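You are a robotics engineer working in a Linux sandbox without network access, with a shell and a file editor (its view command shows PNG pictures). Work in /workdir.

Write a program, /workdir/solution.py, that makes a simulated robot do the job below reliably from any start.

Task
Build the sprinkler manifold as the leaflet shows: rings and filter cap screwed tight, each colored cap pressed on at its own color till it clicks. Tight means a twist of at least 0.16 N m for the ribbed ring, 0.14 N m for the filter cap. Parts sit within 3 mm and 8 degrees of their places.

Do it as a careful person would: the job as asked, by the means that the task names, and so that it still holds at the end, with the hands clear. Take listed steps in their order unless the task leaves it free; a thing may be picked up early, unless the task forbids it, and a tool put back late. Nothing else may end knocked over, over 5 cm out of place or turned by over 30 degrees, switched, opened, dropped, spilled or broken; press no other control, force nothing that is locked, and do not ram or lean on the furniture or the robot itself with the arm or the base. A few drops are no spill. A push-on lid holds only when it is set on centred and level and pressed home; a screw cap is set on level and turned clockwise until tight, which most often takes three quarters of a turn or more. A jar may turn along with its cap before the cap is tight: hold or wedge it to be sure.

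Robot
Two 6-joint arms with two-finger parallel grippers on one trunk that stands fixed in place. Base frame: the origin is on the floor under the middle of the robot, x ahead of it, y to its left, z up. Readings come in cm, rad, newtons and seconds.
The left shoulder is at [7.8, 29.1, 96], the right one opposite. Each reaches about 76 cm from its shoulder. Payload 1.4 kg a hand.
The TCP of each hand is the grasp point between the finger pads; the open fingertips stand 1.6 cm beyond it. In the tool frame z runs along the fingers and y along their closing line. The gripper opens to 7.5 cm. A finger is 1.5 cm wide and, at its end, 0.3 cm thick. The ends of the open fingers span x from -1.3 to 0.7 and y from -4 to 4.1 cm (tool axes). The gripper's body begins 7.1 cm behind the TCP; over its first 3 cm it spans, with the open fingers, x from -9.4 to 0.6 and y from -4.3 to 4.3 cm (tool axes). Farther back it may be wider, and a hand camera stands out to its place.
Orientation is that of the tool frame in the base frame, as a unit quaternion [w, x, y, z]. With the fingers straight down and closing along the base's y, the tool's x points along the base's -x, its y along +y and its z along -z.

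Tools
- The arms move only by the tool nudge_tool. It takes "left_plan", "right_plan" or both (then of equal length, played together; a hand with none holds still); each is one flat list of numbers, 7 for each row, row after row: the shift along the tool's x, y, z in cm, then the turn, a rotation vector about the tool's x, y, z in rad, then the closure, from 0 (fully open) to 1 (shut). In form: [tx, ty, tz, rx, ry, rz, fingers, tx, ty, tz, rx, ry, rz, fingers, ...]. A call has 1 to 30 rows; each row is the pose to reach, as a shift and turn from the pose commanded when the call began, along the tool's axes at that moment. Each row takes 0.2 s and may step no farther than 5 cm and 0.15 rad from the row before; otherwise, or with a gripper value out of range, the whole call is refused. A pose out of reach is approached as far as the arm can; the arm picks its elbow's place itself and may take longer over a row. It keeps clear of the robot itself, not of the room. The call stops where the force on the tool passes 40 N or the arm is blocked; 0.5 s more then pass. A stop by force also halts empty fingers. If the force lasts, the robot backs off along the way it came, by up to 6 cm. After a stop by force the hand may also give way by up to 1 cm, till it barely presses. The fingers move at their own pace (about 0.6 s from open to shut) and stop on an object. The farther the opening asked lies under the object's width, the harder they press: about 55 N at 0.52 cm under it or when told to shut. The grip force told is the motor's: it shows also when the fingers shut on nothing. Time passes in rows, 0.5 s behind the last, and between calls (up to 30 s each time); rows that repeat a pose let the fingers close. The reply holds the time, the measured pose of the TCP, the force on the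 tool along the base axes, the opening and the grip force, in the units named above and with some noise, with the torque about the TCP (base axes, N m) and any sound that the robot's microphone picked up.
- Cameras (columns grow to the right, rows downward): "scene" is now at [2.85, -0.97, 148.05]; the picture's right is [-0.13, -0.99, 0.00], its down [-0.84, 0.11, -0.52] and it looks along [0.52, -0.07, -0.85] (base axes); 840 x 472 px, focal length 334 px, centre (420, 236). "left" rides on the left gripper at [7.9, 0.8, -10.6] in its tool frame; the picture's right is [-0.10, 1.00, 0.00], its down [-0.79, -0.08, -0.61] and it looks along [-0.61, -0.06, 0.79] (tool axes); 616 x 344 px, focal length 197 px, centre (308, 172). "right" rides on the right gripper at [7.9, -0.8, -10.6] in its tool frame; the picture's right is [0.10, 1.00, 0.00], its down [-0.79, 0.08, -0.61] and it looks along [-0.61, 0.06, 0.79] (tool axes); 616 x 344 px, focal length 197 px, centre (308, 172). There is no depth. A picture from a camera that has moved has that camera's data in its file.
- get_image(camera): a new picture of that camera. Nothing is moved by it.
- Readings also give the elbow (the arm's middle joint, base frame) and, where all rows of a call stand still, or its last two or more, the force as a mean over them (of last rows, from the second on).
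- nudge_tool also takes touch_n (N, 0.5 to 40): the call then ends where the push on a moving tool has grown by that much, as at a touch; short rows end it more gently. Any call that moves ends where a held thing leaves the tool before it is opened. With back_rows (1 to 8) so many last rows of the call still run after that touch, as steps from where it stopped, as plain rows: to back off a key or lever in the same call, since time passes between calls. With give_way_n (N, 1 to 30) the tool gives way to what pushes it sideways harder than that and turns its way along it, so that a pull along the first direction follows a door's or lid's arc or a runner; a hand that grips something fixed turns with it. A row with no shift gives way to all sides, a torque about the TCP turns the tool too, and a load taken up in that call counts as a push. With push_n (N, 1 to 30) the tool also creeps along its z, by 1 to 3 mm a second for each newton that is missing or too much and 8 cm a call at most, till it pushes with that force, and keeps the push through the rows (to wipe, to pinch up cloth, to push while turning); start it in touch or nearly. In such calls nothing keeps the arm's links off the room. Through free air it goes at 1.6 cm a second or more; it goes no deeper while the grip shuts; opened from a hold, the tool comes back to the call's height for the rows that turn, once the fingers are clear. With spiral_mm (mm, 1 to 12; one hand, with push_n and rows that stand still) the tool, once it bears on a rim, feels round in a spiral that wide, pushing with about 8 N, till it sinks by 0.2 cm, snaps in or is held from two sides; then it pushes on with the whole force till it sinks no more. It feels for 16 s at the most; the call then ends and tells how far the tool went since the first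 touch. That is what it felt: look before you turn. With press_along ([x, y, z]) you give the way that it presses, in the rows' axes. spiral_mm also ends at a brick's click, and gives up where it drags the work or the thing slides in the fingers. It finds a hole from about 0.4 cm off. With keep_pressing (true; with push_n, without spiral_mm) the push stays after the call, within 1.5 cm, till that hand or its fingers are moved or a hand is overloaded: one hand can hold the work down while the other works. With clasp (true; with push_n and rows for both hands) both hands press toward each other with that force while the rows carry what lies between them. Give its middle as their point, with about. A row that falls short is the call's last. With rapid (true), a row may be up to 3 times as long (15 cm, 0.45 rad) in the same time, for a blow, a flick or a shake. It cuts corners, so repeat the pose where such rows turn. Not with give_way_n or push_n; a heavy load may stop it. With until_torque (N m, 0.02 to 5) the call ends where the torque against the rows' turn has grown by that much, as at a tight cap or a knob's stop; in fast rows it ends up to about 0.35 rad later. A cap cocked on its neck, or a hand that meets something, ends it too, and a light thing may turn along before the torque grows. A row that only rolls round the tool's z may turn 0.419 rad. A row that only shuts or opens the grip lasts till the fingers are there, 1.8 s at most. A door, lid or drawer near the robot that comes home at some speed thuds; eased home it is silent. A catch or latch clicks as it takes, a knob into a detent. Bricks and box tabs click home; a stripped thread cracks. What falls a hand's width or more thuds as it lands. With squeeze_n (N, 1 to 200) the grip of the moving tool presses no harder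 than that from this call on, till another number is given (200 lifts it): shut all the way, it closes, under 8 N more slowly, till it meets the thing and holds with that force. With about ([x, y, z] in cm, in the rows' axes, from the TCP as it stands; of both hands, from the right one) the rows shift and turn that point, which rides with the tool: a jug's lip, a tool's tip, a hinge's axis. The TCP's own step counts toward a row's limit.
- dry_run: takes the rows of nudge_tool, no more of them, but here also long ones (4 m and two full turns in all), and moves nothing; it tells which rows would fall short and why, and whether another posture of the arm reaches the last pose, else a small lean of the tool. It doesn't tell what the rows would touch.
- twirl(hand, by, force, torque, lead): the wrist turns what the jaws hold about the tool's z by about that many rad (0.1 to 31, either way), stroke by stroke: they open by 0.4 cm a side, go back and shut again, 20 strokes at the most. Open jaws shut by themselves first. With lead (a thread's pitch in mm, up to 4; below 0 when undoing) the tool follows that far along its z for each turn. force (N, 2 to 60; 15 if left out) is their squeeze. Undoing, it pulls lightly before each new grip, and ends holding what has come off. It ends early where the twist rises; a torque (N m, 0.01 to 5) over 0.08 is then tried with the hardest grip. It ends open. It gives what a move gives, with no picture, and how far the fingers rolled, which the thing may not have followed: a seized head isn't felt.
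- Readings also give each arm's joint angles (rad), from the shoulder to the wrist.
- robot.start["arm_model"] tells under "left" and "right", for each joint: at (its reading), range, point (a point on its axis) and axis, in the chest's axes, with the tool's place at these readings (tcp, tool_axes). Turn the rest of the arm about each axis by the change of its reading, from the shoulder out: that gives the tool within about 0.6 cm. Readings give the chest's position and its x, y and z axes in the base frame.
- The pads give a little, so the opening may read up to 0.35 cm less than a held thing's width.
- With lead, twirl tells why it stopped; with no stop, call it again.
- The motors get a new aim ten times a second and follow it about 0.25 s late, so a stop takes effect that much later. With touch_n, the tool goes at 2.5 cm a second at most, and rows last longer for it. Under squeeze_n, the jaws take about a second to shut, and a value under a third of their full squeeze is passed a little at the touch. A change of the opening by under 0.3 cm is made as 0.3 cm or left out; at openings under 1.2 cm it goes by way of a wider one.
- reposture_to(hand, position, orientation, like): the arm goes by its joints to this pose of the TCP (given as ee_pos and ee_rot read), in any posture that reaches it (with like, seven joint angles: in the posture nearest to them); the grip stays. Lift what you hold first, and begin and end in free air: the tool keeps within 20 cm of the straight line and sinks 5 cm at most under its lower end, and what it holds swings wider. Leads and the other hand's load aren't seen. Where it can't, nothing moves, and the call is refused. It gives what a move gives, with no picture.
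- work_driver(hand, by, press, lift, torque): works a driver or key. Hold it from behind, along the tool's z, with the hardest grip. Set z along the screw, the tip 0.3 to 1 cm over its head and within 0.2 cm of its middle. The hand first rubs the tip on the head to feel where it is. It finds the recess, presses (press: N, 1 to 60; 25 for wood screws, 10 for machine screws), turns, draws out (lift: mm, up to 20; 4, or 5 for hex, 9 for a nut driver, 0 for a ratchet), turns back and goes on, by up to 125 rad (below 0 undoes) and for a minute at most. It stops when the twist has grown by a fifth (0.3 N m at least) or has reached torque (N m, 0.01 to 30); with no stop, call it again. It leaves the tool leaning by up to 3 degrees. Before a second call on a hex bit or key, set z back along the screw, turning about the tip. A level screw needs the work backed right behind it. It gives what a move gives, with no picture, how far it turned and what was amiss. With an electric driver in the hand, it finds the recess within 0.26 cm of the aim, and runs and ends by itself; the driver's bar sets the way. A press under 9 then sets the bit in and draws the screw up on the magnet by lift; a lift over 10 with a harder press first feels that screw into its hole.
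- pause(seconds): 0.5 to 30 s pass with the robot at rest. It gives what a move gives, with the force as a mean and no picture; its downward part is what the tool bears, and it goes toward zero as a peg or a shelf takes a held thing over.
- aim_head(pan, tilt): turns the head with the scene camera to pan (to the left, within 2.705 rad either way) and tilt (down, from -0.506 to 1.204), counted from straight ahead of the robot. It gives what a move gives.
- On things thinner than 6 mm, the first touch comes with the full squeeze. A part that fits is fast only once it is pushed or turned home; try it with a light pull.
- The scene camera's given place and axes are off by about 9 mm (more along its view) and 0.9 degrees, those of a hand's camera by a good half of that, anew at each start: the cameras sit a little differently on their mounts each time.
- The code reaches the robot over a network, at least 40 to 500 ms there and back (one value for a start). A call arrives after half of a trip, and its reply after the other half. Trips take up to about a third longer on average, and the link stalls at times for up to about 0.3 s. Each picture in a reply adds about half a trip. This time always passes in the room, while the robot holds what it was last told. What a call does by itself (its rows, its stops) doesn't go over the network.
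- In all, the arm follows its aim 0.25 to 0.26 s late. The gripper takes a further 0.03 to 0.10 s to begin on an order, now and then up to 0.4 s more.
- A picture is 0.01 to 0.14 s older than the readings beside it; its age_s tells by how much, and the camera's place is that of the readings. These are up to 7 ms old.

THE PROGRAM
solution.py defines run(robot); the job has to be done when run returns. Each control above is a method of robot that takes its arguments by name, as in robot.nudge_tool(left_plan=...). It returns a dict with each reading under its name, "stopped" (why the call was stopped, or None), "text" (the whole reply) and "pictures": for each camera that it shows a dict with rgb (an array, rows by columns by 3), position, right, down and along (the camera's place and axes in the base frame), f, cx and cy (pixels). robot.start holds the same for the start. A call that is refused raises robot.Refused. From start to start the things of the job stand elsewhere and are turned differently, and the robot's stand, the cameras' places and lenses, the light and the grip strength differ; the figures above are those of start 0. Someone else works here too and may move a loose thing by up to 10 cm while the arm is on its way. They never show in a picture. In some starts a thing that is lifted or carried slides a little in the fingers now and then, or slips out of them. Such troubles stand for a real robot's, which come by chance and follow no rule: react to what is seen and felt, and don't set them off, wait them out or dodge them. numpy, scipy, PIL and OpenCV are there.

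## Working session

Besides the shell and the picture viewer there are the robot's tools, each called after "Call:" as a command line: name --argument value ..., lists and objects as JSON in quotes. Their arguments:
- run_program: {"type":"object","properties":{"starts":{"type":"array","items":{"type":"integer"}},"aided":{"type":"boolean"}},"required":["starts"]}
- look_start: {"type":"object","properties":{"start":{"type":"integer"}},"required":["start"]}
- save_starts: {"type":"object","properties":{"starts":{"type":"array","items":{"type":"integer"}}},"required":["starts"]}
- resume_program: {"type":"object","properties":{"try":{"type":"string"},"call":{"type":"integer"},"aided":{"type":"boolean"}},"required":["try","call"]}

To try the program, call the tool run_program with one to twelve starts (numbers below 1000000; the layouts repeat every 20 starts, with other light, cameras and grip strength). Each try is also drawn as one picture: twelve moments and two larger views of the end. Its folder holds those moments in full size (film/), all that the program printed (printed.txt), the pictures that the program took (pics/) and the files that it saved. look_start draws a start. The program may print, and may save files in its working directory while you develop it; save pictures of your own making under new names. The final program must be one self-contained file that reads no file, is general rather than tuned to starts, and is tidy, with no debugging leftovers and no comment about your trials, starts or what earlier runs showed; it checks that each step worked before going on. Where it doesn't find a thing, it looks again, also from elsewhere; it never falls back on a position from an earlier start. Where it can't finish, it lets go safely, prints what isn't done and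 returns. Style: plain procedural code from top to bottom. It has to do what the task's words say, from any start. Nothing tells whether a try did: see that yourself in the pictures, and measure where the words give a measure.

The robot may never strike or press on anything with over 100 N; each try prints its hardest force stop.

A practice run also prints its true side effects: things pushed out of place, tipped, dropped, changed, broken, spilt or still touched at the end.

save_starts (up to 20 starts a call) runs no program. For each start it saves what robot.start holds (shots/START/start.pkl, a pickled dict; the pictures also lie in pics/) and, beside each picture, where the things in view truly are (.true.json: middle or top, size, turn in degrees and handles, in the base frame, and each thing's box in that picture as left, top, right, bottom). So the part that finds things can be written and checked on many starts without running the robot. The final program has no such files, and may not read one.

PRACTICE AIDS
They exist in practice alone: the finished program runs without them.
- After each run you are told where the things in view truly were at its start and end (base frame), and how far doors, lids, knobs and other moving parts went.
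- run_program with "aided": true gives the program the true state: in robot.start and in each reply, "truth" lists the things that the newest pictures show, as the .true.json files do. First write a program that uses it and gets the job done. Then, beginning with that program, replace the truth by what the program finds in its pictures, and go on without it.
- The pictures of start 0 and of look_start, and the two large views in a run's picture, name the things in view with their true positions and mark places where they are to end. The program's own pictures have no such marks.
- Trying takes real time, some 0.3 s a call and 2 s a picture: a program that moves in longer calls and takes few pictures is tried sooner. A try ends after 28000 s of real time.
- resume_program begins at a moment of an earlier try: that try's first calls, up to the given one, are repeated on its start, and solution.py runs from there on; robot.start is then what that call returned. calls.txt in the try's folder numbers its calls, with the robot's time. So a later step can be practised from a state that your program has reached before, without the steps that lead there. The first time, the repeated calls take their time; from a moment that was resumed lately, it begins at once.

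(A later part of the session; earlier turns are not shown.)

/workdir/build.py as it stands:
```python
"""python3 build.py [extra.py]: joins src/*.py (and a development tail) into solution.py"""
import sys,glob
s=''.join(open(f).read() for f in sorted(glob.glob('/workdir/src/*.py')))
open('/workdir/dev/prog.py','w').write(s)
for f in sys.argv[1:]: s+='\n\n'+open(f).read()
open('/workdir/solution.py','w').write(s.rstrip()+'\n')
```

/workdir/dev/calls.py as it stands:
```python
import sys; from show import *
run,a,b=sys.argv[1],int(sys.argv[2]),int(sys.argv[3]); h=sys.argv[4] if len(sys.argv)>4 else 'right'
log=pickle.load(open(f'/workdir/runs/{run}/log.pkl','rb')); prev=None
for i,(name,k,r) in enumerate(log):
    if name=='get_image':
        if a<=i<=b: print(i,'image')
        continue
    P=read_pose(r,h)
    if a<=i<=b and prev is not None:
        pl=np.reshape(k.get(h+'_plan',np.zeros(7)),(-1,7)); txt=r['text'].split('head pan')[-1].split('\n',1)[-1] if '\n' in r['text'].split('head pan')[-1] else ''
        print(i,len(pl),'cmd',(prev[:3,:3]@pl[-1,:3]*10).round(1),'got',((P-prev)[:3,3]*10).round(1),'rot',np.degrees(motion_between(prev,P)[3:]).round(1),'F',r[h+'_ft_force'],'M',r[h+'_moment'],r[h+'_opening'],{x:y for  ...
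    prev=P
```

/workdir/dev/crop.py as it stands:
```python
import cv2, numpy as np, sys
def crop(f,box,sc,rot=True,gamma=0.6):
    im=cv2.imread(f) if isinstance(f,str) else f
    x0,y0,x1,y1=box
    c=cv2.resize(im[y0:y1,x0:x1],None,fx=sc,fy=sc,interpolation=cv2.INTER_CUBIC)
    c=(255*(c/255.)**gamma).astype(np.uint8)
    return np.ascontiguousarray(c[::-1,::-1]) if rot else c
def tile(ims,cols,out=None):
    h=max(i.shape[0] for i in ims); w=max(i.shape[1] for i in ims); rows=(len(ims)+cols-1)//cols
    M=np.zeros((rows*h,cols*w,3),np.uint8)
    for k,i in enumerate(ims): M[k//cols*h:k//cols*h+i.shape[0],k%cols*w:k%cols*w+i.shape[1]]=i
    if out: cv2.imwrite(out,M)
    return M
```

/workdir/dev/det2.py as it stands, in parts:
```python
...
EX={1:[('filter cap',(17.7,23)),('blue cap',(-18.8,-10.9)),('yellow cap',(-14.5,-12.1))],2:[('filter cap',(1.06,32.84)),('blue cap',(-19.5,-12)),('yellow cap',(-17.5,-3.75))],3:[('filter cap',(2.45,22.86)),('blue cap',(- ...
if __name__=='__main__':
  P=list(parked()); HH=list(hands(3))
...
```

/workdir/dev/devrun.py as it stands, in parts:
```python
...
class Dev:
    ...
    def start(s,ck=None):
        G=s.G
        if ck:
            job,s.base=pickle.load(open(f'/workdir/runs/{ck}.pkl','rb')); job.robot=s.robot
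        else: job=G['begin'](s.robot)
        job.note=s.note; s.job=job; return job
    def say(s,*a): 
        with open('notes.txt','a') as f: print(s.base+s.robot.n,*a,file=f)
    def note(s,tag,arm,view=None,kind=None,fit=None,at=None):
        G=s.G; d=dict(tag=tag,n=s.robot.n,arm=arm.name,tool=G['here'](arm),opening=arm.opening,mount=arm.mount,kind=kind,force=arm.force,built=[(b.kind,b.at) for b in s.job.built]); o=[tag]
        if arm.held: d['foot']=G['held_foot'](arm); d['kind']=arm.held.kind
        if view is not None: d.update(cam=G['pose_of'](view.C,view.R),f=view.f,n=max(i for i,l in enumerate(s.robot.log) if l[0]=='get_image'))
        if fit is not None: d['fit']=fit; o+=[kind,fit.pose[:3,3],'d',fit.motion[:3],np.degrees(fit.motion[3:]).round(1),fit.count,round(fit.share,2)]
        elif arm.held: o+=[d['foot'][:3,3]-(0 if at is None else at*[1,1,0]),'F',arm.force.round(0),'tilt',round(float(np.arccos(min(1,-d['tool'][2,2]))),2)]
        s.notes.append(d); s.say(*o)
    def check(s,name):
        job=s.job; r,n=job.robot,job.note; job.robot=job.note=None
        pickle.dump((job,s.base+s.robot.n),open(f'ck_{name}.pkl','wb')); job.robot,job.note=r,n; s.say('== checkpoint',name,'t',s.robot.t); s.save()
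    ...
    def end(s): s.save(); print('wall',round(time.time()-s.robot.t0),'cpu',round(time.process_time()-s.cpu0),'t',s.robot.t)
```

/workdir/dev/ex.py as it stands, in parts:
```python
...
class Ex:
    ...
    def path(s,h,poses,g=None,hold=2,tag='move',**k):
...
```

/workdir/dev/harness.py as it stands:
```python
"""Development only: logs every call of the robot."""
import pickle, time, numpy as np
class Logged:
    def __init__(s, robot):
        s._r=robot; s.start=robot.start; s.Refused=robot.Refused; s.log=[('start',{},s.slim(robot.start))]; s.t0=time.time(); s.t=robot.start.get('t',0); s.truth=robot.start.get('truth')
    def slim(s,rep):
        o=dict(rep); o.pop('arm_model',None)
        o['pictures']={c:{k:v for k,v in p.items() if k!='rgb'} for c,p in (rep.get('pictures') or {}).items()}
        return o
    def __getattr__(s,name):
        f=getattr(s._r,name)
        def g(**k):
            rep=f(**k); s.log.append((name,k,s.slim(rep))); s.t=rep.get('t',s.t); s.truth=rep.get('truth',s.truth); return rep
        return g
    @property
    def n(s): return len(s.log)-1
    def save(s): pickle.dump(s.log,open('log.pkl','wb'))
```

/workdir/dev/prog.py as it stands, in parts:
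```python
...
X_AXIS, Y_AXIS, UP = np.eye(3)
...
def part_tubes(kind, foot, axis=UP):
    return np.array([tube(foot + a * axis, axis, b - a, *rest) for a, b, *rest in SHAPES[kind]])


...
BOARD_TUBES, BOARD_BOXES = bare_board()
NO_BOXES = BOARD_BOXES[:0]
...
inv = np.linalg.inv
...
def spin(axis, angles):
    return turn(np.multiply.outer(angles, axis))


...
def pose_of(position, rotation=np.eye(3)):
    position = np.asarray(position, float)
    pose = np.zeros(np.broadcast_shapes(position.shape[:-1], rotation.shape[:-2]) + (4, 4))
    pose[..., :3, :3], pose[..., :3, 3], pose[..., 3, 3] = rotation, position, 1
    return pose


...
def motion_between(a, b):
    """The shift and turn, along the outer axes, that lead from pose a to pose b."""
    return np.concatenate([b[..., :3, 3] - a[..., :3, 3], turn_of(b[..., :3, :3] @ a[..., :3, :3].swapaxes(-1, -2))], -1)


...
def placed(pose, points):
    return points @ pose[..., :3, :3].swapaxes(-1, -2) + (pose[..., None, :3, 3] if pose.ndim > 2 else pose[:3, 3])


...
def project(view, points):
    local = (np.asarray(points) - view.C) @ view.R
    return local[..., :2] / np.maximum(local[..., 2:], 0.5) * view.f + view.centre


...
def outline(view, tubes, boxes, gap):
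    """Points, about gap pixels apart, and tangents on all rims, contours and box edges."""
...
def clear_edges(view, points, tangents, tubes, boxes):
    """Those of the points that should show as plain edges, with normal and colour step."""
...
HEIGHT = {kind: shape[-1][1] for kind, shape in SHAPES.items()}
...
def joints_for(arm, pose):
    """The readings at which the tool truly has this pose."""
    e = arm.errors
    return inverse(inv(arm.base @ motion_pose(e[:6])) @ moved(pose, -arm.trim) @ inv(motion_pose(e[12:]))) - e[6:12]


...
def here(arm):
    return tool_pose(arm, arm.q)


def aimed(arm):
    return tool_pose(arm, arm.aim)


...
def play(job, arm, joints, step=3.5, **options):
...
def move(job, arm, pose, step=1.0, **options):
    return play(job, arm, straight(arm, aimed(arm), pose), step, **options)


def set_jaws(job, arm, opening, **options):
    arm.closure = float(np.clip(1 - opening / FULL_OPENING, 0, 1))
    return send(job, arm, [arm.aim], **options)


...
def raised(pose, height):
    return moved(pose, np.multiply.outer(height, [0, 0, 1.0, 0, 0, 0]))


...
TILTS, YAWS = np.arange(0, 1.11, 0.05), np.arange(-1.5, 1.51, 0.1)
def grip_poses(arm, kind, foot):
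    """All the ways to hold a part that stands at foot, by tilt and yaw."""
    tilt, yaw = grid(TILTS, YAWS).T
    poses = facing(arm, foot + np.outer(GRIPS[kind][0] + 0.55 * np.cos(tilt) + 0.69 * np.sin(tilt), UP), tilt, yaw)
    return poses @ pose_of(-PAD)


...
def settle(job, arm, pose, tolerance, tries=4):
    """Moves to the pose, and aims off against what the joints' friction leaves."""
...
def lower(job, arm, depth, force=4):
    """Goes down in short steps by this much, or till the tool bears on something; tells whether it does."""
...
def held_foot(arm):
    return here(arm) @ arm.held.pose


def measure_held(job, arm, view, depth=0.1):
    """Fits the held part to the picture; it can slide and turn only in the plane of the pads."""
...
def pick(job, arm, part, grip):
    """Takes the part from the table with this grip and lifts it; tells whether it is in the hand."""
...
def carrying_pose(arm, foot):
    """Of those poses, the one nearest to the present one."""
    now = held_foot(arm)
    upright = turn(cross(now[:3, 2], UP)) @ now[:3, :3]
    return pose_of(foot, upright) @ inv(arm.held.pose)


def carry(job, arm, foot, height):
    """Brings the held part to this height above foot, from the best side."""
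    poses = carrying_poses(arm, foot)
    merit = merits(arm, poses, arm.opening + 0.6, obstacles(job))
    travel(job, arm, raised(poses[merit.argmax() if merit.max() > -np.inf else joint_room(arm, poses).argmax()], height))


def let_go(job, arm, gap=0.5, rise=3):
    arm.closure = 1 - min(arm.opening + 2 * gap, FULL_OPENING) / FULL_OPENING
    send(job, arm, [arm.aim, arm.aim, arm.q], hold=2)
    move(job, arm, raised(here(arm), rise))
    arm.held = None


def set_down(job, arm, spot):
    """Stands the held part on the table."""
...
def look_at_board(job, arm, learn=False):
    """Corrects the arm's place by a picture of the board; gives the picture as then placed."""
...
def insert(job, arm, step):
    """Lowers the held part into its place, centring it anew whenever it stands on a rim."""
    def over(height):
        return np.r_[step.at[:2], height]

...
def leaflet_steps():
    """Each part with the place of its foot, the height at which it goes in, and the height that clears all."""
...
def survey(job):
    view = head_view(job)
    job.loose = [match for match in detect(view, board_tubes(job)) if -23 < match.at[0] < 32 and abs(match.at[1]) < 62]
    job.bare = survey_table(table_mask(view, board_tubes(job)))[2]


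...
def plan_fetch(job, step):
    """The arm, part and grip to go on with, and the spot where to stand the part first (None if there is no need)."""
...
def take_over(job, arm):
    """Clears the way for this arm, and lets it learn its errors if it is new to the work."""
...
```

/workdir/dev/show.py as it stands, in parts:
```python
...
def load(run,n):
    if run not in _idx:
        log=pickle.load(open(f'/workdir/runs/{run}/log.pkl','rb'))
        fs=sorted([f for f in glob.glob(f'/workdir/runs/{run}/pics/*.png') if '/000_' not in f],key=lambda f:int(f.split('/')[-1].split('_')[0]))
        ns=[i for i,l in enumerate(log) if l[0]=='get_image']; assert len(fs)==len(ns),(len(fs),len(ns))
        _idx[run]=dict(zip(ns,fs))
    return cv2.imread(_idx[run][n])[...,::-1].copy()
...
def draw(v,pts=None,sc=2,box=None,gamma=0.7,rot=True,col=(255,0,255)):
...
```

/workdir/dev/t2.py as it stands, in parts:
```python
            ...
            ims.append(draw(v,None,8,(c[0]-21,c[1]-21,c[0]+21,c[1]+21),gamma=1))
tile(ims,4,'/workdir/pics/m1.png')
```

```bash
cd /workdir; cat runs/015_start1/notes.txt | grep -v -e seen | cut -c1-150; cd dev; python3 calls.py 015_start1 30 42 right 200
```

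```text
436 plan ring right [ -5.9  -22.82   0.  ] None 0.25
438 table ring [ -6.02 -22.84  -0.04] d [ 0.1  -0.07 -0.04] [0. 0. 0.] 213 0.85
440 table ring [ -6.04 -22.94  -0.05] d [-0.02 -0.1  -0.05] [ 0.   0.1 -0. ] 182 0.66
442 table ring [ -6.08 -22.98  -0.07] d [-0.04 -0.05 -0.07] [ 0.   0.1 -0. ] 149 0.54
445 held ring [ -6.   -23.02   1.86] d [ 0.   -0.01 -0.06] [ 0.1  0.2 -0. ] 183 0.81
447 held ring [1.76 4.15 9.25] d [ 0.02  0.01 -0.02] [-0.  -0.1  0. ] 178 0.81
456 above [-0.06 -0.12  6.33] F [ 4.  1. -0.] tilt 0.25
459 landed [-0.08 -0.07  6.1 ] F [4. 0. 7.] tilt 0.25
465 above [ 0.06 -0.03  6.5 ] F [ 0. -0.  1.] tilt 0.26
467 landed [ 0.06 -0.03  6.32] F [3. 0. 5.] tilt 0.26
473 above [-0.02  0.01  6.34] F [ 0. -0. -1.] tilt 0.25
477 landed [-0.02 -0.17  6.06] F [2. 0. 7.] tilt 0.25
483 above [-0.2  -0.18  6.38] F [-6. -0. -1.] tilt 0.24
485 landed [-0.22 -0.19  6.31] F [4. 2. 7.] tilt 0.24
491 above [-0.2  -0.13  6.35] F [-7. -0. -2.] tilt 0.24
493 landed [-0.19 -0.14  6.28] F [5. 2. 5.] tilt 0.24
499 above [-0.19 -0.08  6.44] F [-4. -0. -0.] tilt 0.24
501 landed [-0.22 -0.1   6.23] F [1. 1. 6.] tilt 0.24
507 above [-0.18 -0.04  6.41] F [-4. -1. -0.] tilt 0.25
510 landed [-0.2  -0.03  6.21] F [2. 1. 9.] tilt 0.25
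516 above [-0.15 -0.12  6.41] F [-4. -1. -0.] tilt 0.24
518 landed [-0.18 -0.09  6.27] F [3. 1. 8.] tilt 0.24
520 insert False [1.41 4.12 6.35]
520 == checkpoint in11 t 897.8
524 stroke 0.5 [0.02, 0.07] F [-3.  0. -0.] z 6.29
528 turned [-0.34 -0.37  6.31] F [-4. -1. -0.] tilt 0.24
532 stroke 1.5 [0.11, 0.04, 0.05, 0.08] F [-5.  0.  0.] z 6.3
539 stroke 2.5 [0.05, 0.04, 0.03, 0.07] F [-5.  0.  0.] z 6.35
546 stroke 3.5 [0.03, 0.06, 0.06, 0.07] F [-1.  2. -0.] z 6.28
550 turned [-0.34 -0.39  6.38] F [2. 0. 1.] tilt 0.24
554 stroke 4.5 [0.07, 0.03, 0.07, 0.06] F [-3.  1.  1.] z 6.35
561 stroke 5.5 [0.07, 0.09, 0.07, 0.01] F [-1.  1.  1.] z 6.26
568 stroke 6.5 [0.01, 0.03, 0.02, 0.07] F [-5.  1.  0.] z 6.36
572 turned [-0.28 -0.31  6.29] F [-1. -0.  0.] tilt 0.25
576 stroke 7.5 [0.08, 0.04, 0.06, 0.04] F [-5. -1.  0.] z 6.27
583 stroke 8.5 [0.04, 0.05, 0.06, 0.04] F [2. 2. 0.] z 6.19
590 stroke 9.5 [0.04, 0.07, 0.05, 0.05] F [-6. -1. -0.] z 6.32
594 turned [-0.33 -0.39  6.25] F [2. 0. 0.] tilt 0.25
598 stroke 10.5 [0.09, 0.07, 0.08, 0.02] F [-5.  0. -0.] z 6.22
603 == checkpoint done11 t 1069.9
603 plan filter cap left [17.73 22.66  0.  ] [-15.5  23.    0. ] 0.95
607 pick failed 6.21
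610 plan filter cap left [17.73 22.65  0.  ] [-15.5  23.    0. ] 0.95
613 pick failed 6.21
616 plan filter cap left [17.73 22.65  0.  ] [-15.5  23.    0. ] 0.95
619 pick failed 6.21
622 plan filter cap left [17.73 22.65  0.  ] [-15.5  23.    0. ] 0.95
625 pick failed 6.21
30 3 cmd [ 0.   0.  -2.1] got [ 0.2 -0.3 -0.3] rot [0. 0. 0.] F [2.6, -0.3, 3.5] M [0.0, 0.02, -0.01] 5.51  
31 3 cmd [ 0.   0.  -2.1] got [-0.2  0.3 -1.5] rot [0. 0. 0.] F [2.9, 0.4, 5.1] M [-0.02, 0.07, 0.03] 5.48  
32 image
33 3 cmd [ 0.5 -1.   5.2] got [-0.3 -1.3  0.9] rot [ 0.   0.  -0.1] F [-0.7, -0.1, -1.0] M [-0.01, -0.02, 0.0] 5.48  
34 3 cmd [-0.9  0.4 -0.5] got [-0.7  0.1  0. ] rot [-0.  -0.   0.1] F [2.9, 1.3, -0.7] M [-0.01, 0.07, 0.01] 5.48  
35 3 cmd [-0.2  0.6  0.8] got [-0.6  1.1 -0.2] rot [0.1 0.1 0. ] F [-0.2, -0.5, -1.0] M [0.01, 0.0, -0.01] 5.48  
36 3 cmd [ 0.2 -0.4  0.3] got [0. 0. 0.] rot [0. 0. 0.] F [-0.6, -0.2, -1.0] M [0.0, -0.02, 0.04] 5.48  
37 3 cmd [ 0.1 -0.1  0.1] got [0.1 0.1 0.1] rot [0. 0. 0.] F [-0.3, -0.7, -1.5] M [0.01, 0.02, 0.01] 5.48  
38 3 cmd [ 0.   0.  -2.1] got [-0.1 -0.4 -0.6] rot [-0.1 -0.1 -0. ] F [2.8, 0.1, -0.2] M [0.0, 0.06, -0.02] 5.48  
39 3 cmd [ 0.   0.  -2.1] got [ 0.1 -0.1 -1.3] rot [-0.1 -0.  -0. ] F [3.8, 1.4, 1.2] M [0.03, -0.04, -0.03] 5.48  
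40 3 cmd [ 0.   0.  -2.1] got [ 0.1 -1.  -0.4] rot [ 0.   0.  -0.1] F [-3.0, -0.3, 2.6] M [0.01, -0.06, 0.0] 5.48  
41 3 cmd [ 0.   0.  -2.1] got [-0.1 -0.2 -0.5] rot [-0.   0.1  0. ] F [3.0, 1.0, 7.2] M [-0.02, -0.05, -0.01] 5.48  
42 image
```

```bash
cd /workdir/dev; cat > shownotes.py <<'E'
import sys; from show import *
def show(run,sel,out='/workdir/pics/m1.png',cols=4,half=(55,45),sc=3.6,model=True):
    N=pickle.load(open(f'/workdir/runs/{run}/notes.pkl','rb')); ims=[]
    for r in N:
        if 'cam' in r and sel(r):
            v=vw(load(run,r['n']),r['cam'],r['f']); P=r['fit'].pose if 'fit' in r else r['foot']; k=r['kind']
            T=part_tubes(k,P[:3,3],P[:3,2]); B=np.vstack([BOARD_TUBES]+[part_tubes(*b) for b in r['built']]); A=np.vstack([T,B]); c=project(v,P[:3,3]+P[:3,2]*HEIGHT[k]/2).round().astype(int)
            e=lambda X:clear_edges(v,*outline(v,X,NO_BOXES,4),A,BOARD_BOXES)[0]
            im=draw(v,[(e(T),(255,0,255)),(e(B),(0,255,255))] if model else None,sc,(c[0]-half[0],c[1]-half[1],c[0]+half[0],c[1]+half[1]),gamma=.6)
            cv2.putText(im,f"{r['n']} {r['tag']}",(4,16),0,.55,(255,255,255),1,cv2.LINE_AA); ims.append(im)
    tile(ims,cols,out); return N
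if __name__=='__main__': show(sys.argv[1],eval('lambda r:'+sys.argv[2]),model=len(sys.argv)<4)
E
python3 shownotes.py 015_start1 "r['n'] in (11,24,32,42,84,92,114,136,158) or r['tag']=='turned'"; cat ../runs/015_start1/printed.txt | head -5; ls ../runs/015_start1
```

```text
wall 272 cpu 7 t 1147.0
Traceback (most recent call last):
calls.txt
ck_done11.pkl
ck_in11.pkl
film
film.png
log.pkl
notes.pkl
notes.txt
pics
printed.txt
solution.pyTraceback (most recent call last):
  File "/workdir/dev/shownotes.py", line 12, in <module>
    if __name__=='__main__': show(sys.argv[1],eval('lambda r:'+sys.argv[2]),model=len(sys.argv)<4)
                             ~~~~^^^^^^^^^^^^^^^^^^^^^^^^^^^^^^^^^^^^^^^^^^^^^^^^^^^^^^^^^^^^^^^^^
  File "/workdir/dev/shownotes.py", line 6, in show
    v=vw(load(run,r['n']),r['cam'],r['f']); P=r['fit'].pose if 'fit' in r else r['foot']; k=r['kind']
         ~~~~^^^^^^^^^^^^
  File "/workdir/dev/show.py", line 11, in load
    ns=[i for i,l in enumerate(log) if l[0]=='get_image']; assert len(fs)==len(ns),(len(fs),len(ns))
                                                                  ^^^^^^^^^^^^^^^^
AssertionError: (27, 26)
```

View /workdir/pics/m1.png

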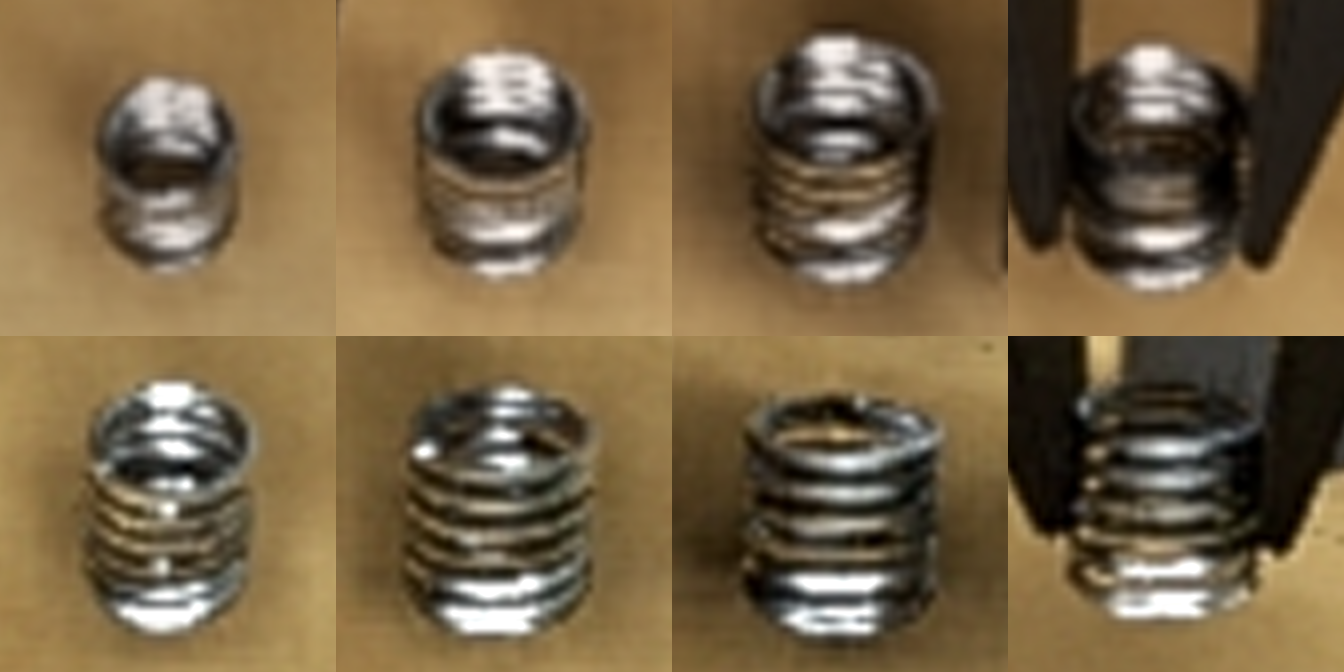

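```bash
cd /workdir/dev; sed -i "s/; assert len(fs)==len(ns),(len(fs),len(ns))/; k=len(log[0][2]['pictures']) if len(fs)>len(ns) and not glob.glob(f'\/workdir\/runs\/{run}\/pics\/000_*') or len(fs)==len(ns)+1 else 0; fs=fs[k:]/" show.py; ls ../runs/015_start1/pics | head -4; python3 shownotes.py 015_start1 "r['n'] in (11,24,32,42,84) or r['tag']=='turned'"
```

```text
488_right.json
488_right.png
491_right.json
491_right.png
```

View /workdir/pics/m1.png

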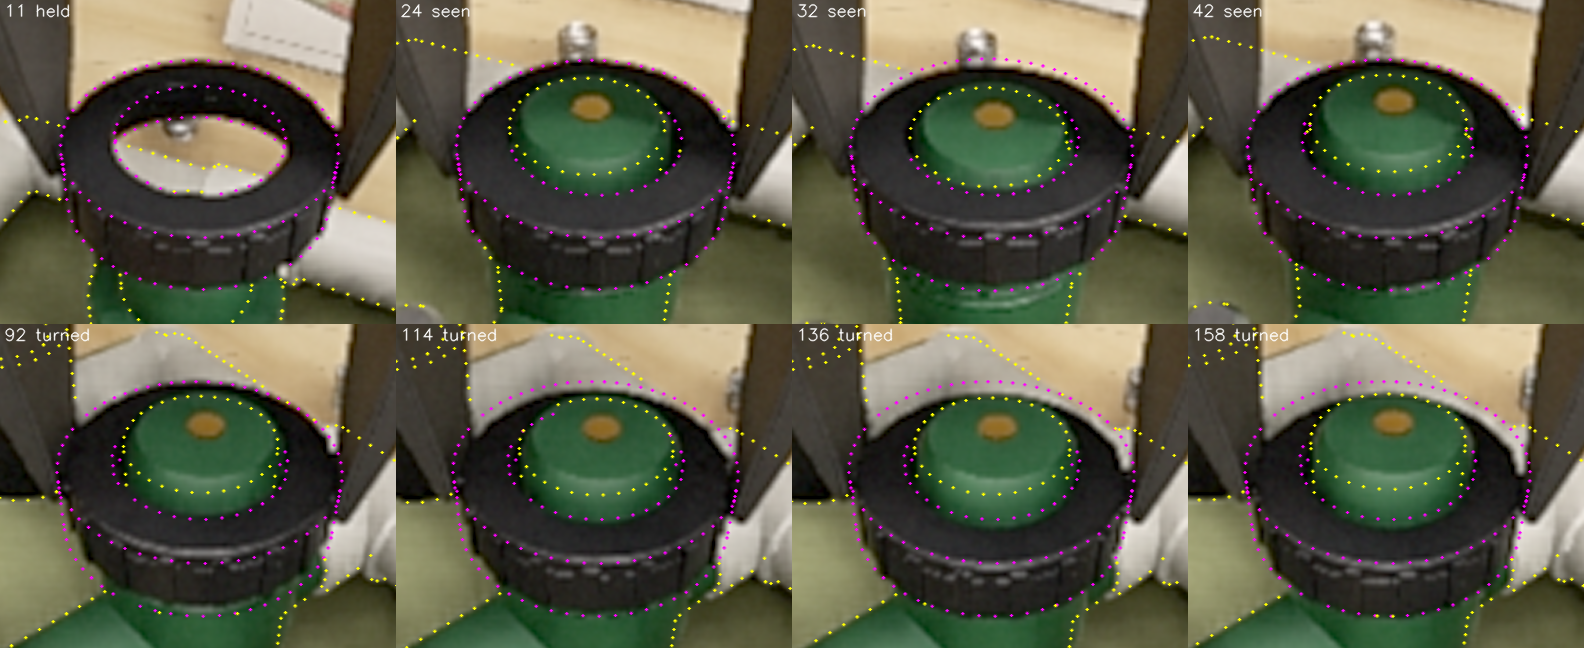

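```bash
cd /workdir; cat > exp/e2.py <<'E'
import sys; sys.path.insert(0,'/workdir/dev')
from devrun import Dev
def fetch(job,dev,step):
    for attempt in range(4):
        arm,part,grip,spot=plan_fetch(job,step); dev.say('plan',step.kind,arm.name,part.at,spot,round(np.arccos(-grip[2,2]),2)); take_over(job,arm)
        if not pick(job,arm,part,grip):
            dev.say('pick failed',arm.opening); survey(job); continue
        if spot is not None: set_down(job,arm,spot); continue
        return arm
def extra(r): return r['text'].split('head pan')[-1].partition('\n')[2][:150]
def tr(job,name,at):
    T=job.robot.truth; T=T['things'] if isinstance(T,dict) else T
    c=[(placed(job.room,np.array(t['centre'])),t) for t in T if name in t['name']]
    if not c: return None
    p,t=min(c,key=lambda x:np.linalg.norm(x[0][:2]-at[:2])); return t['centre'],t['foot_top_z'],t['yaw'],t['tilt']
def run(robot):
    dev=Dev(robot,globals()); job=dev.start('014_start1/ck_10'); S=leaflet_steps()
    try:
        for k in (11,):
            step=S[k]; arm=fetch(job,dev,step)
            carry(job,arm,step.at,4); measure_held(job,arm,look_at_board(job,arm,True)); over=lambda z:np.r_[step.at[:2],z]
            settle(job,arm,carrying_pose(arm,over(8.4)),.1,2); settle(job,arm,carrying_pose(arm,over(6.7)),.05,2); look_at_board(job,arm); settle(job,arm,carrying_pose(arm,over(6.7)),.04); 
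            job.note('above',arm,look_at_board(job,arm),'ring',at=step.at); dev.say(tr(job,'ring',step.at))
            lower(job,arm,2); job.note('landed',arm,look_at_board(job,arm),'ring',at=step.at); dev.say(tr(job,'ring',step.at)); dev.check('landed')
            base=pose_of(held_foot(arm)[:3,3]*[1,1,0]); P0=inv(base)@aimed(arm); a=0; tot=0
            def go(b,**o):
                return play(job,arm,joints_for(arm,base@pose_of(np.zeros(3),spin(UP,np.linspace(a,b,12)))@P0),**o)
            for stroke in range(14):
                o=[]
                while a>-0.49:
                    r=go(a-0.5); a-=.5; tot+=.5; o.append(round(float(arm.moment[2]),2))
                    if extra(r): o.append(extra(r))
                job.note('turned',arm,look_at_board(job,arm),step.kind,at=step.at); dev.say('stroke',tot,o,tr(job,'ring',step.at))
                w=arm.opening; set_jaws(job,arm,w+.8,hold=3); P0=raised(P0,.15); go(.5); a=.5; set_jaws(job,arm,0,squeeze_n=15,hold=4); P0=raised(P0,-.15)
            let_go(job,arm); job.built.append(SimpleNamespace(kind=step.kind,at=step.at)); dev.check(f'done{k}')
    finally: dev.end()
E
python3 build.py exp/e2.py
```

```text
(no output)
```

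Call:
resume_program --try "014_start1" --call 436 --aided true

```text
start 1: the program ran to its end; ended at 1000 s after 113 calls; force stops 0; side effects: none; picture: runs/016_start1/film.png
truly, at the start (base frame, cm): valve diaphragm middle [63.1, 9.0, 74.8], turned 147.0 degrees; valve spring middle [37.8, 7.9, 74.8], turned -148.0 degrees; valve bonnet middle [45.5, 23.2, 75.3], turned -24.0 degrees; solenoid coil middle [34.9, -43.4, 75.5], turned -77.0 degrees; valve diaphragm middle [39.5, -21.8, 74.8], turned -54.0 degrees; valve spring middle [57.3, 6.5, 74.8], turned 19.0 degrees; valve bonnet middle [36.1, -9.3, 75.3], turned -140.0 degrees; solenoid coil middle [61.1, -58.7, 75.5], turned -134.0 degrees; valve diaphragm middle [53.8, 29.3, 74.8], turned -167.0 degrees; valve spring middle [66.5, -9.4, 74.8], turned -119.0 degrees; valve bonnet middle [48.7, 11.7, 75.3], turned -26.0 degrees; solenoid coil middle [44.5, -50.6, 75.5], turned -133.0 degrees; filter screen middle [52.9, 4.2, 76.8], turned -10.0 degrees; ribbed ring middle [46.4, -42.2, 74.7], turned 47.0 degrees; red zone cap middle [37.5, -37.8, 74.7], turned 7.0 degrees; ribbed ring middle [54.4, -51.2, 74.7], turned 109.0 degrees
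truly, at the end (base frame, cm): valve bonnet middle [53.9, -32.4, 80.9], turned -111.0 degrees; valve bonnet middle [53.9, -15.1, 80.9], turned -150.0 degrees; solenoid coil middle [61.1, -58.7, 75.5], turned -134.0 degrees; valve spring middle [66.5, -9.4, 74.8], turned -119.0 degrees; valve bonnet middle [54.1, -23.7, 80.9], turned -64.0 degrees; solenoid coil middle [44.5, -50.6, 75.5], turned -133.0 degrees; filter screen middle [54.0, -5.9, 79.0], turned -20.0 degrees; ribbed ring middle [54.0, -15.0, 80.1], turned 56.0 degrees; blue zone cap middle [33.5, -30.1, 74.7], turned 77.0 degrees; yellow zone cap middle [37.8, -31.5, 74.7], turned -48.0 degrees; filter cap middle [70.2, 3.5, 75.5], turned -75.0 degrees; manifold leaflet middle [82.3, -30.1, 87.3], turned -92.0 degrees
wall 195 cpu 3 t 999.7
```

```bash
cd /workdir; cat runs/016_start1/notes.txt | grep -v -e table | cut -c1-150
```

```text
436 plan ring right [ -5.9  -22.82   0.  ] None 0.25
446 held ring [ -6.01 -22.94   1.74] d [-0.09  0.02 -0.08] [ 0.1  0.2 -0. ] 193 0.84
448 held ring [1.56 4.27 9.25] d [ 0.01 -0.   -0.01] [-0. -0.  0.] 170 0.76
457 above [-0.03 -0.03  6.61] F [-0. -0. -1.] tilt 0.25
457 ([53.9, -15.0, 81.4], [80.7, 82.2], 83.0, 0)
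464 landed [0.03 0.   5.97] F [4. 2. 8.] tilt 0.26
464 ([54.0, -15.0, 80.8], [80.0, 81.5], 83.0, 0)
464 == checkpoint landed t 819.9
466 turned [ 0.03 -0.01  5.93] F [-6. -1.  4.] tilt 0.25
466 stroke 0.5 [0.04] ([54.0, -15.0, 80.7], [80.0, 81.5], 55.0, 0)
472 turned [-0.09  0.    5.54] F [1. 0. 1.] tilt 0.25
472 stroke 1.5 [0.0, 0.0] ([54.0, -15.0, 80.7], [79.9, 81.5], -2.0, 0)
478 turned [ 0.02 -0.01  5.76] F [-6. -2.  0.] tilt 0.25
478 stroke 2.5 [0.01, 0.04] ([54.0, -15.0, 80.7], [79.9, 81.4], -58.0, 0)
484 turned [-0.11  0.01  5.63] F [-2. -0.  1.] tilt 0.25
484 stroke 3.5 [0.07, 0.01] ([54.0, -15.0, 80.6], [79.9, 81.4], -115.0, 0)
490 turned [ 0.05 -0.01  5.77] F [-6. -2.  0.] tilt 0.26
490 stroke 4.5 [0.06, 0.05] ([54.0, -15.0, 80.6], [79.8, 81.3], -172.0, 0)
496 turned [-0.03  0.    5.82] F [-1. -0.  4.] tilt 0.25
496 stroke 5.5 [0.07, 0.06] ([54.0, -15.0, 80.5], [79.8, 81.3], 132.0, 0)
502 turned [-0.06  0.01  5.66] F [-6. -2. -0.] tilt 0.25
502 stroke 6.5 [0.04, 0.02] ([54.0, -15.0, 80.5], [79.7, 81.2], 76.0, 0)
508 turned [-0.17  0.02  5.67] F [-5. -1.  0.] tilt 0.25
508 stroke 7.5 [0.02, 0.04] ([54.0, -15.0, 80.4], [79.7, 81.2], 19.0, 0)
514 turned [-0.04  0.    5.68] F [-6. -2.  0.] tilt 0.25
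514 stroke 8.5 [0.02, 0.04] ([54.0, -15.0, 80.4], [79.6, 81.1], -37.0, 0)
520 turned [-0.06  0.    5.7 ] F [-6. -2.  0.] tilt 0.25
520 stroke 9.5 [0.04, 0.04] ([54.0, -15.0, 80.3], [79.6, 81.1], -94.0, 0)
526 turned [0.   0.   5.87] F [-5. -2.  2.] tilt 0.25
526 stroke 10.5 [0.04, 0.02] ([54.0, -15.0, 80.3], [79.5, 81.0], -150.0, 0)
532 turned [-0.04  0.    5.7 ] F [-2. -1.  2.] tilt 0.25
532 stroke 11.5 [0.05, 0.05] ([54.0, -15.0, 80.2], [79.5, 81.0], 154.0, 0)
538 turned [-0.13  0.01  5.7 ] F [-3. -1.  1.] tilt 0.25
538 stroke 12.5 [0.07, 0.05] ([54.0, -15.0, 80.2], [79.4, 80.9], 96.0, 0)
544 turned [-0.5   0.1   5.78] F [-4. -2.  2.] tilt 0.24
544 stroke 13.5 [0.06, 0.18] ([54.0, -15.0, 80.1], [79.4, 80.9], 56.0, 0)
549 == checkpoint done11 t 999.7
```

```bash
cd /workdir; head -3 runs/016_start1/calls.txt | cut -c1-200; tail -2 runs/016_start1/calls.txt | cut -c1-200; python3 - <<'E'
s=open('exp/e2.py').read()
s=s[:s.index('def run')]+'''def run(robot):
    dev=Dev(robot,globals()); job=dev.start('016_start1/ck_done11'); S=leaflet_steps(); arm=job.arms['right']; step=S[11]
    try:
        foot=np.r_[step.at[:2],5.5]; G=grip_poses(arm,'ring',foot); G=G[5*len(YAWS)+15]; set_jaws(job,arm,6.6); move(job,arm,raised(G,2)); look_at_board(job,arm); 
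        base=pose_of(foot*[1,1,0]); P0=inv(base)@G
        def go(a,b,**o): return play(job,arm,joints_for(arm,base@pose_of(np.zeros(3),spin(UP,np.linspace(a,b,12)))@P0),**o)
        settle(job,arm,G,.06)
        for sq in (15,25,40,200):
            go(0,.3); set_jaws(job,arm,0,squeeze_n=sq,hold=4); o=[]; a=.3; y=[]
            for k in range(8):
                r=go(a,a-.06); a-=.06; o.append(round(float(arm.moment[2]),2))
                if extra(r): o.append(extra(r))
                if k%2: look_at_board(job,arm); y.append(tr(job,'ring',step.at)[2])
            dev.say(sq,r['right_finger_force'],o,y,arm.force.round(),arm.opening,np.degrees(motion_between(here(arm),aimed(arm))[5]).round(1))
            set_jaws(job,arm,6.6,hold=3); go(a,0)
    finally: dev.end()
'''
open('exp/e3.py','w').write(s)
E
python3 build.py exp/e3.py
```

```text
1 3.8 s nudge_tool
2 8.1 s nudge_tool
3 8.4 s get_image
548 997.8 s nudge_tool
549 999.7 s nudge_tool
```

Call:
resume_program --try "016_start1" --call 549 --aided true

```text
start 1: the program ran to its end; ended at 1098 s after 69 calls; force stops 0; side effects: none; picture: runs/017_start1/film.png
truly, at the start (base frame, cm): valve diaphragm middle [63.1, 9.0, 74.8], turned 147.0 degrees; valve spring middle [37.8, 7.9, 74.8], turned -148.0 degrees; valve bonnet middle [45.5, 23.2, 75.3], turned -24.0 degrees; solenoid coil middle [34.9, -43.4, 75.5], turned -77.0 degrees; valve diaphragm middle [39.5, -21.8, 74.8], turned -54.0 degrees; valve spring middle [57.3, 6.5, 74.8], turned 19.0 degrees; valve bonnet middle [36.1, -9.3, 75.3], turned -140.0 degrees; solenoid coil middle [61.1, -58.7, 75.5], turned -134.0 degrees; valve diaphragm middle [53.8, 29.3, 74.8], turned -167.0 degrees; valve spring middle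 [66.5, -9.4, 74.8], turned -119.0 degrees; valve bonnet middle [48.7, 11.7, 75.3], turned -26.0 degrees; solenoid coil middle [44.5, -50.6, 75.5], turned -133.0 degrees; filter screen middle [52.9, 4.2, 76.8], turned -10.0 degrees; ribbed ring middle [46.4, -42.2, 74.7], turned 47.0 degrees; red zone cap middle [37.5, -37.8, 74.7], turned 7.0 degrees; ribbed ring middle [54.4, -51.2, 74.7], turned 109.0 degrees
truly, at the end (base frame, cm): valve bonnet middle [53.9, -32.4, 80.9], turned -111.0 degrees; valve bonnet middle [53.9, -15.1, 80.9], turned -154.0 degrees; solenoid coil middle [61.1, -58.7, 75.5], turned -134.0 degrees; valve spring middle [66.5, -9.4, 74.8], turned -119.0 degrees; valve bonnet middle [54.1, -23.7, 80.9], turned -64.0 degrees; solenoid coil middle [44.5, -50.6, 75.5], turned -133.0 degrees; filter screen middle [54.0, -5.9, 79.0], turned -20.0 degrees; ribbed ring middle [54.0, -15.0, 80.1], turned 44.0 degrees; blue zone cap middle [33.5, -30.1, 74.7], turned 77.0 degrees; yellow zone cap middle [37.8, -31.5, 74.7], turned -48.0 degrees; filter cap middle [70.2, 3.5, 75.5], turned -75.0 degrees; manifold leaflet middle [82.3, -30.1, 87.3], turned -92.0 degrees
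wall 108 cpu 1 t 1097.9
```

```bash
cd /workdir; cat runs/017_start1/notes.txt | cut -c1-400
```

```text
568 15 16.6 [0.31, 0.45, 0.42, 0.36, 0.29, 0.16, 0.23, 0.54] [56.0, 55.0, 55.0, 55.0] [-1. -1.  0.] 5.37 -3.6
584 25 20.8 [0.42, 0.65, 0.69, 0.59, 0.31, 0.27, 0.34, 0.4] [54.0, 53.0, 53.0, 53.0] [-5. -1.  0.] 5.39 -2.9
600 40 34.0 [0.48, 0.89, 1.07, 1.09, 0.91, 0.36, 0.38, 0.52] [52.0, 51.0, 50.0, 50.0] [ 1.  1. -0.] 5.34 -3.2
616 200 59.2 [0.47, 0.98, 1.42, 1.64, 1.92, 1.93, 1.69, 0.75] [49.0, 47.0, 45.0, 44.0] [3. 2. 3.] 5.39 -4.8
```

```bash
cd /workdir/dev; grep -e ' table spring' ../runs/014_start1/notes.txt | cut -c1-100; python3 - <<'E'
from show import *
ims=[load('015_start1',171),load('014_start1',253),load('014_start1',263),load('014_start1',292)]
tile([cv2.resize(i[::-1,::-1,::-1],None,fx=1.25,fy=1.25,interpolation=cv2.INTER_CUBIC) for i in ims],2,'/workdir/pics/m1.png')
E
```

```text
211 table spring [-14.48  27.03   0.  ] d [0.15 0.09 0.  ] [-0. -0. -0.] 33 0.45
213 table spring [-14.59  26.94   0.  ] d [-0.1  -0.08  0.  ] [-0.  0.  0.] 51 0.58
217 table spring [-14.63  26.9    0.  ] d [-0.04 -0.04  0.  ] [-0. -0. -0.] 43 0.44
250 table spring [ 4.86 25.64  0.01] d [-0.01  0.07  0.01] [0. 0. 0.] 37 0.45
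253 table spring [ 4.92 25.63 -0.01] d [ 0.06 -0.02 -0.01] [ 0. -0.  0.] 36 0.39
259 table spring [ 5.1 25.7 -0. ] d [ 0.08  0.04 -0.  ] [-0. -0.  0.] 37 0.46
261 table spring [ 5.09 25.66 -0.01] d [-0.01 -0.04 -0.01] [0. 0. 0.] 41 0.45
263 table spring [ 5.   25.46  0.01] d [-0.1  -0.19  0.01] [ 0. -0. -0.] 34 0.34
269 table spring [ 5.   25.66  0.01] d [0.13 0.09 0.01] [0. 0. 0.] 34 0.41
272 table spring [ 4.97 25.67  0.  ] d [-0.04  0.01  0.  ] [ 0. -0. -0.] 30 0.32
278 table spring [ 4.94 25.7   0.  ] d [-0.12  0.06  0.  ] [-0. -0. -0.] 33 0.4
284 table spring [ 5.01 25.69  0.01] d [0.12 0.09 0.01] [-0. -0. -0.] 35 0.43
287 table spring [ 4.95 25.61 -0.  ] d [-0.06 -0.09 -0.  ] [ 0. -0.  0.] 45 0.48
289 table spring [ 4.82 25.53 -0.01] d [-0.12 -0.08 -0.01] [ 0. -0. -0.] 43 0.43
```

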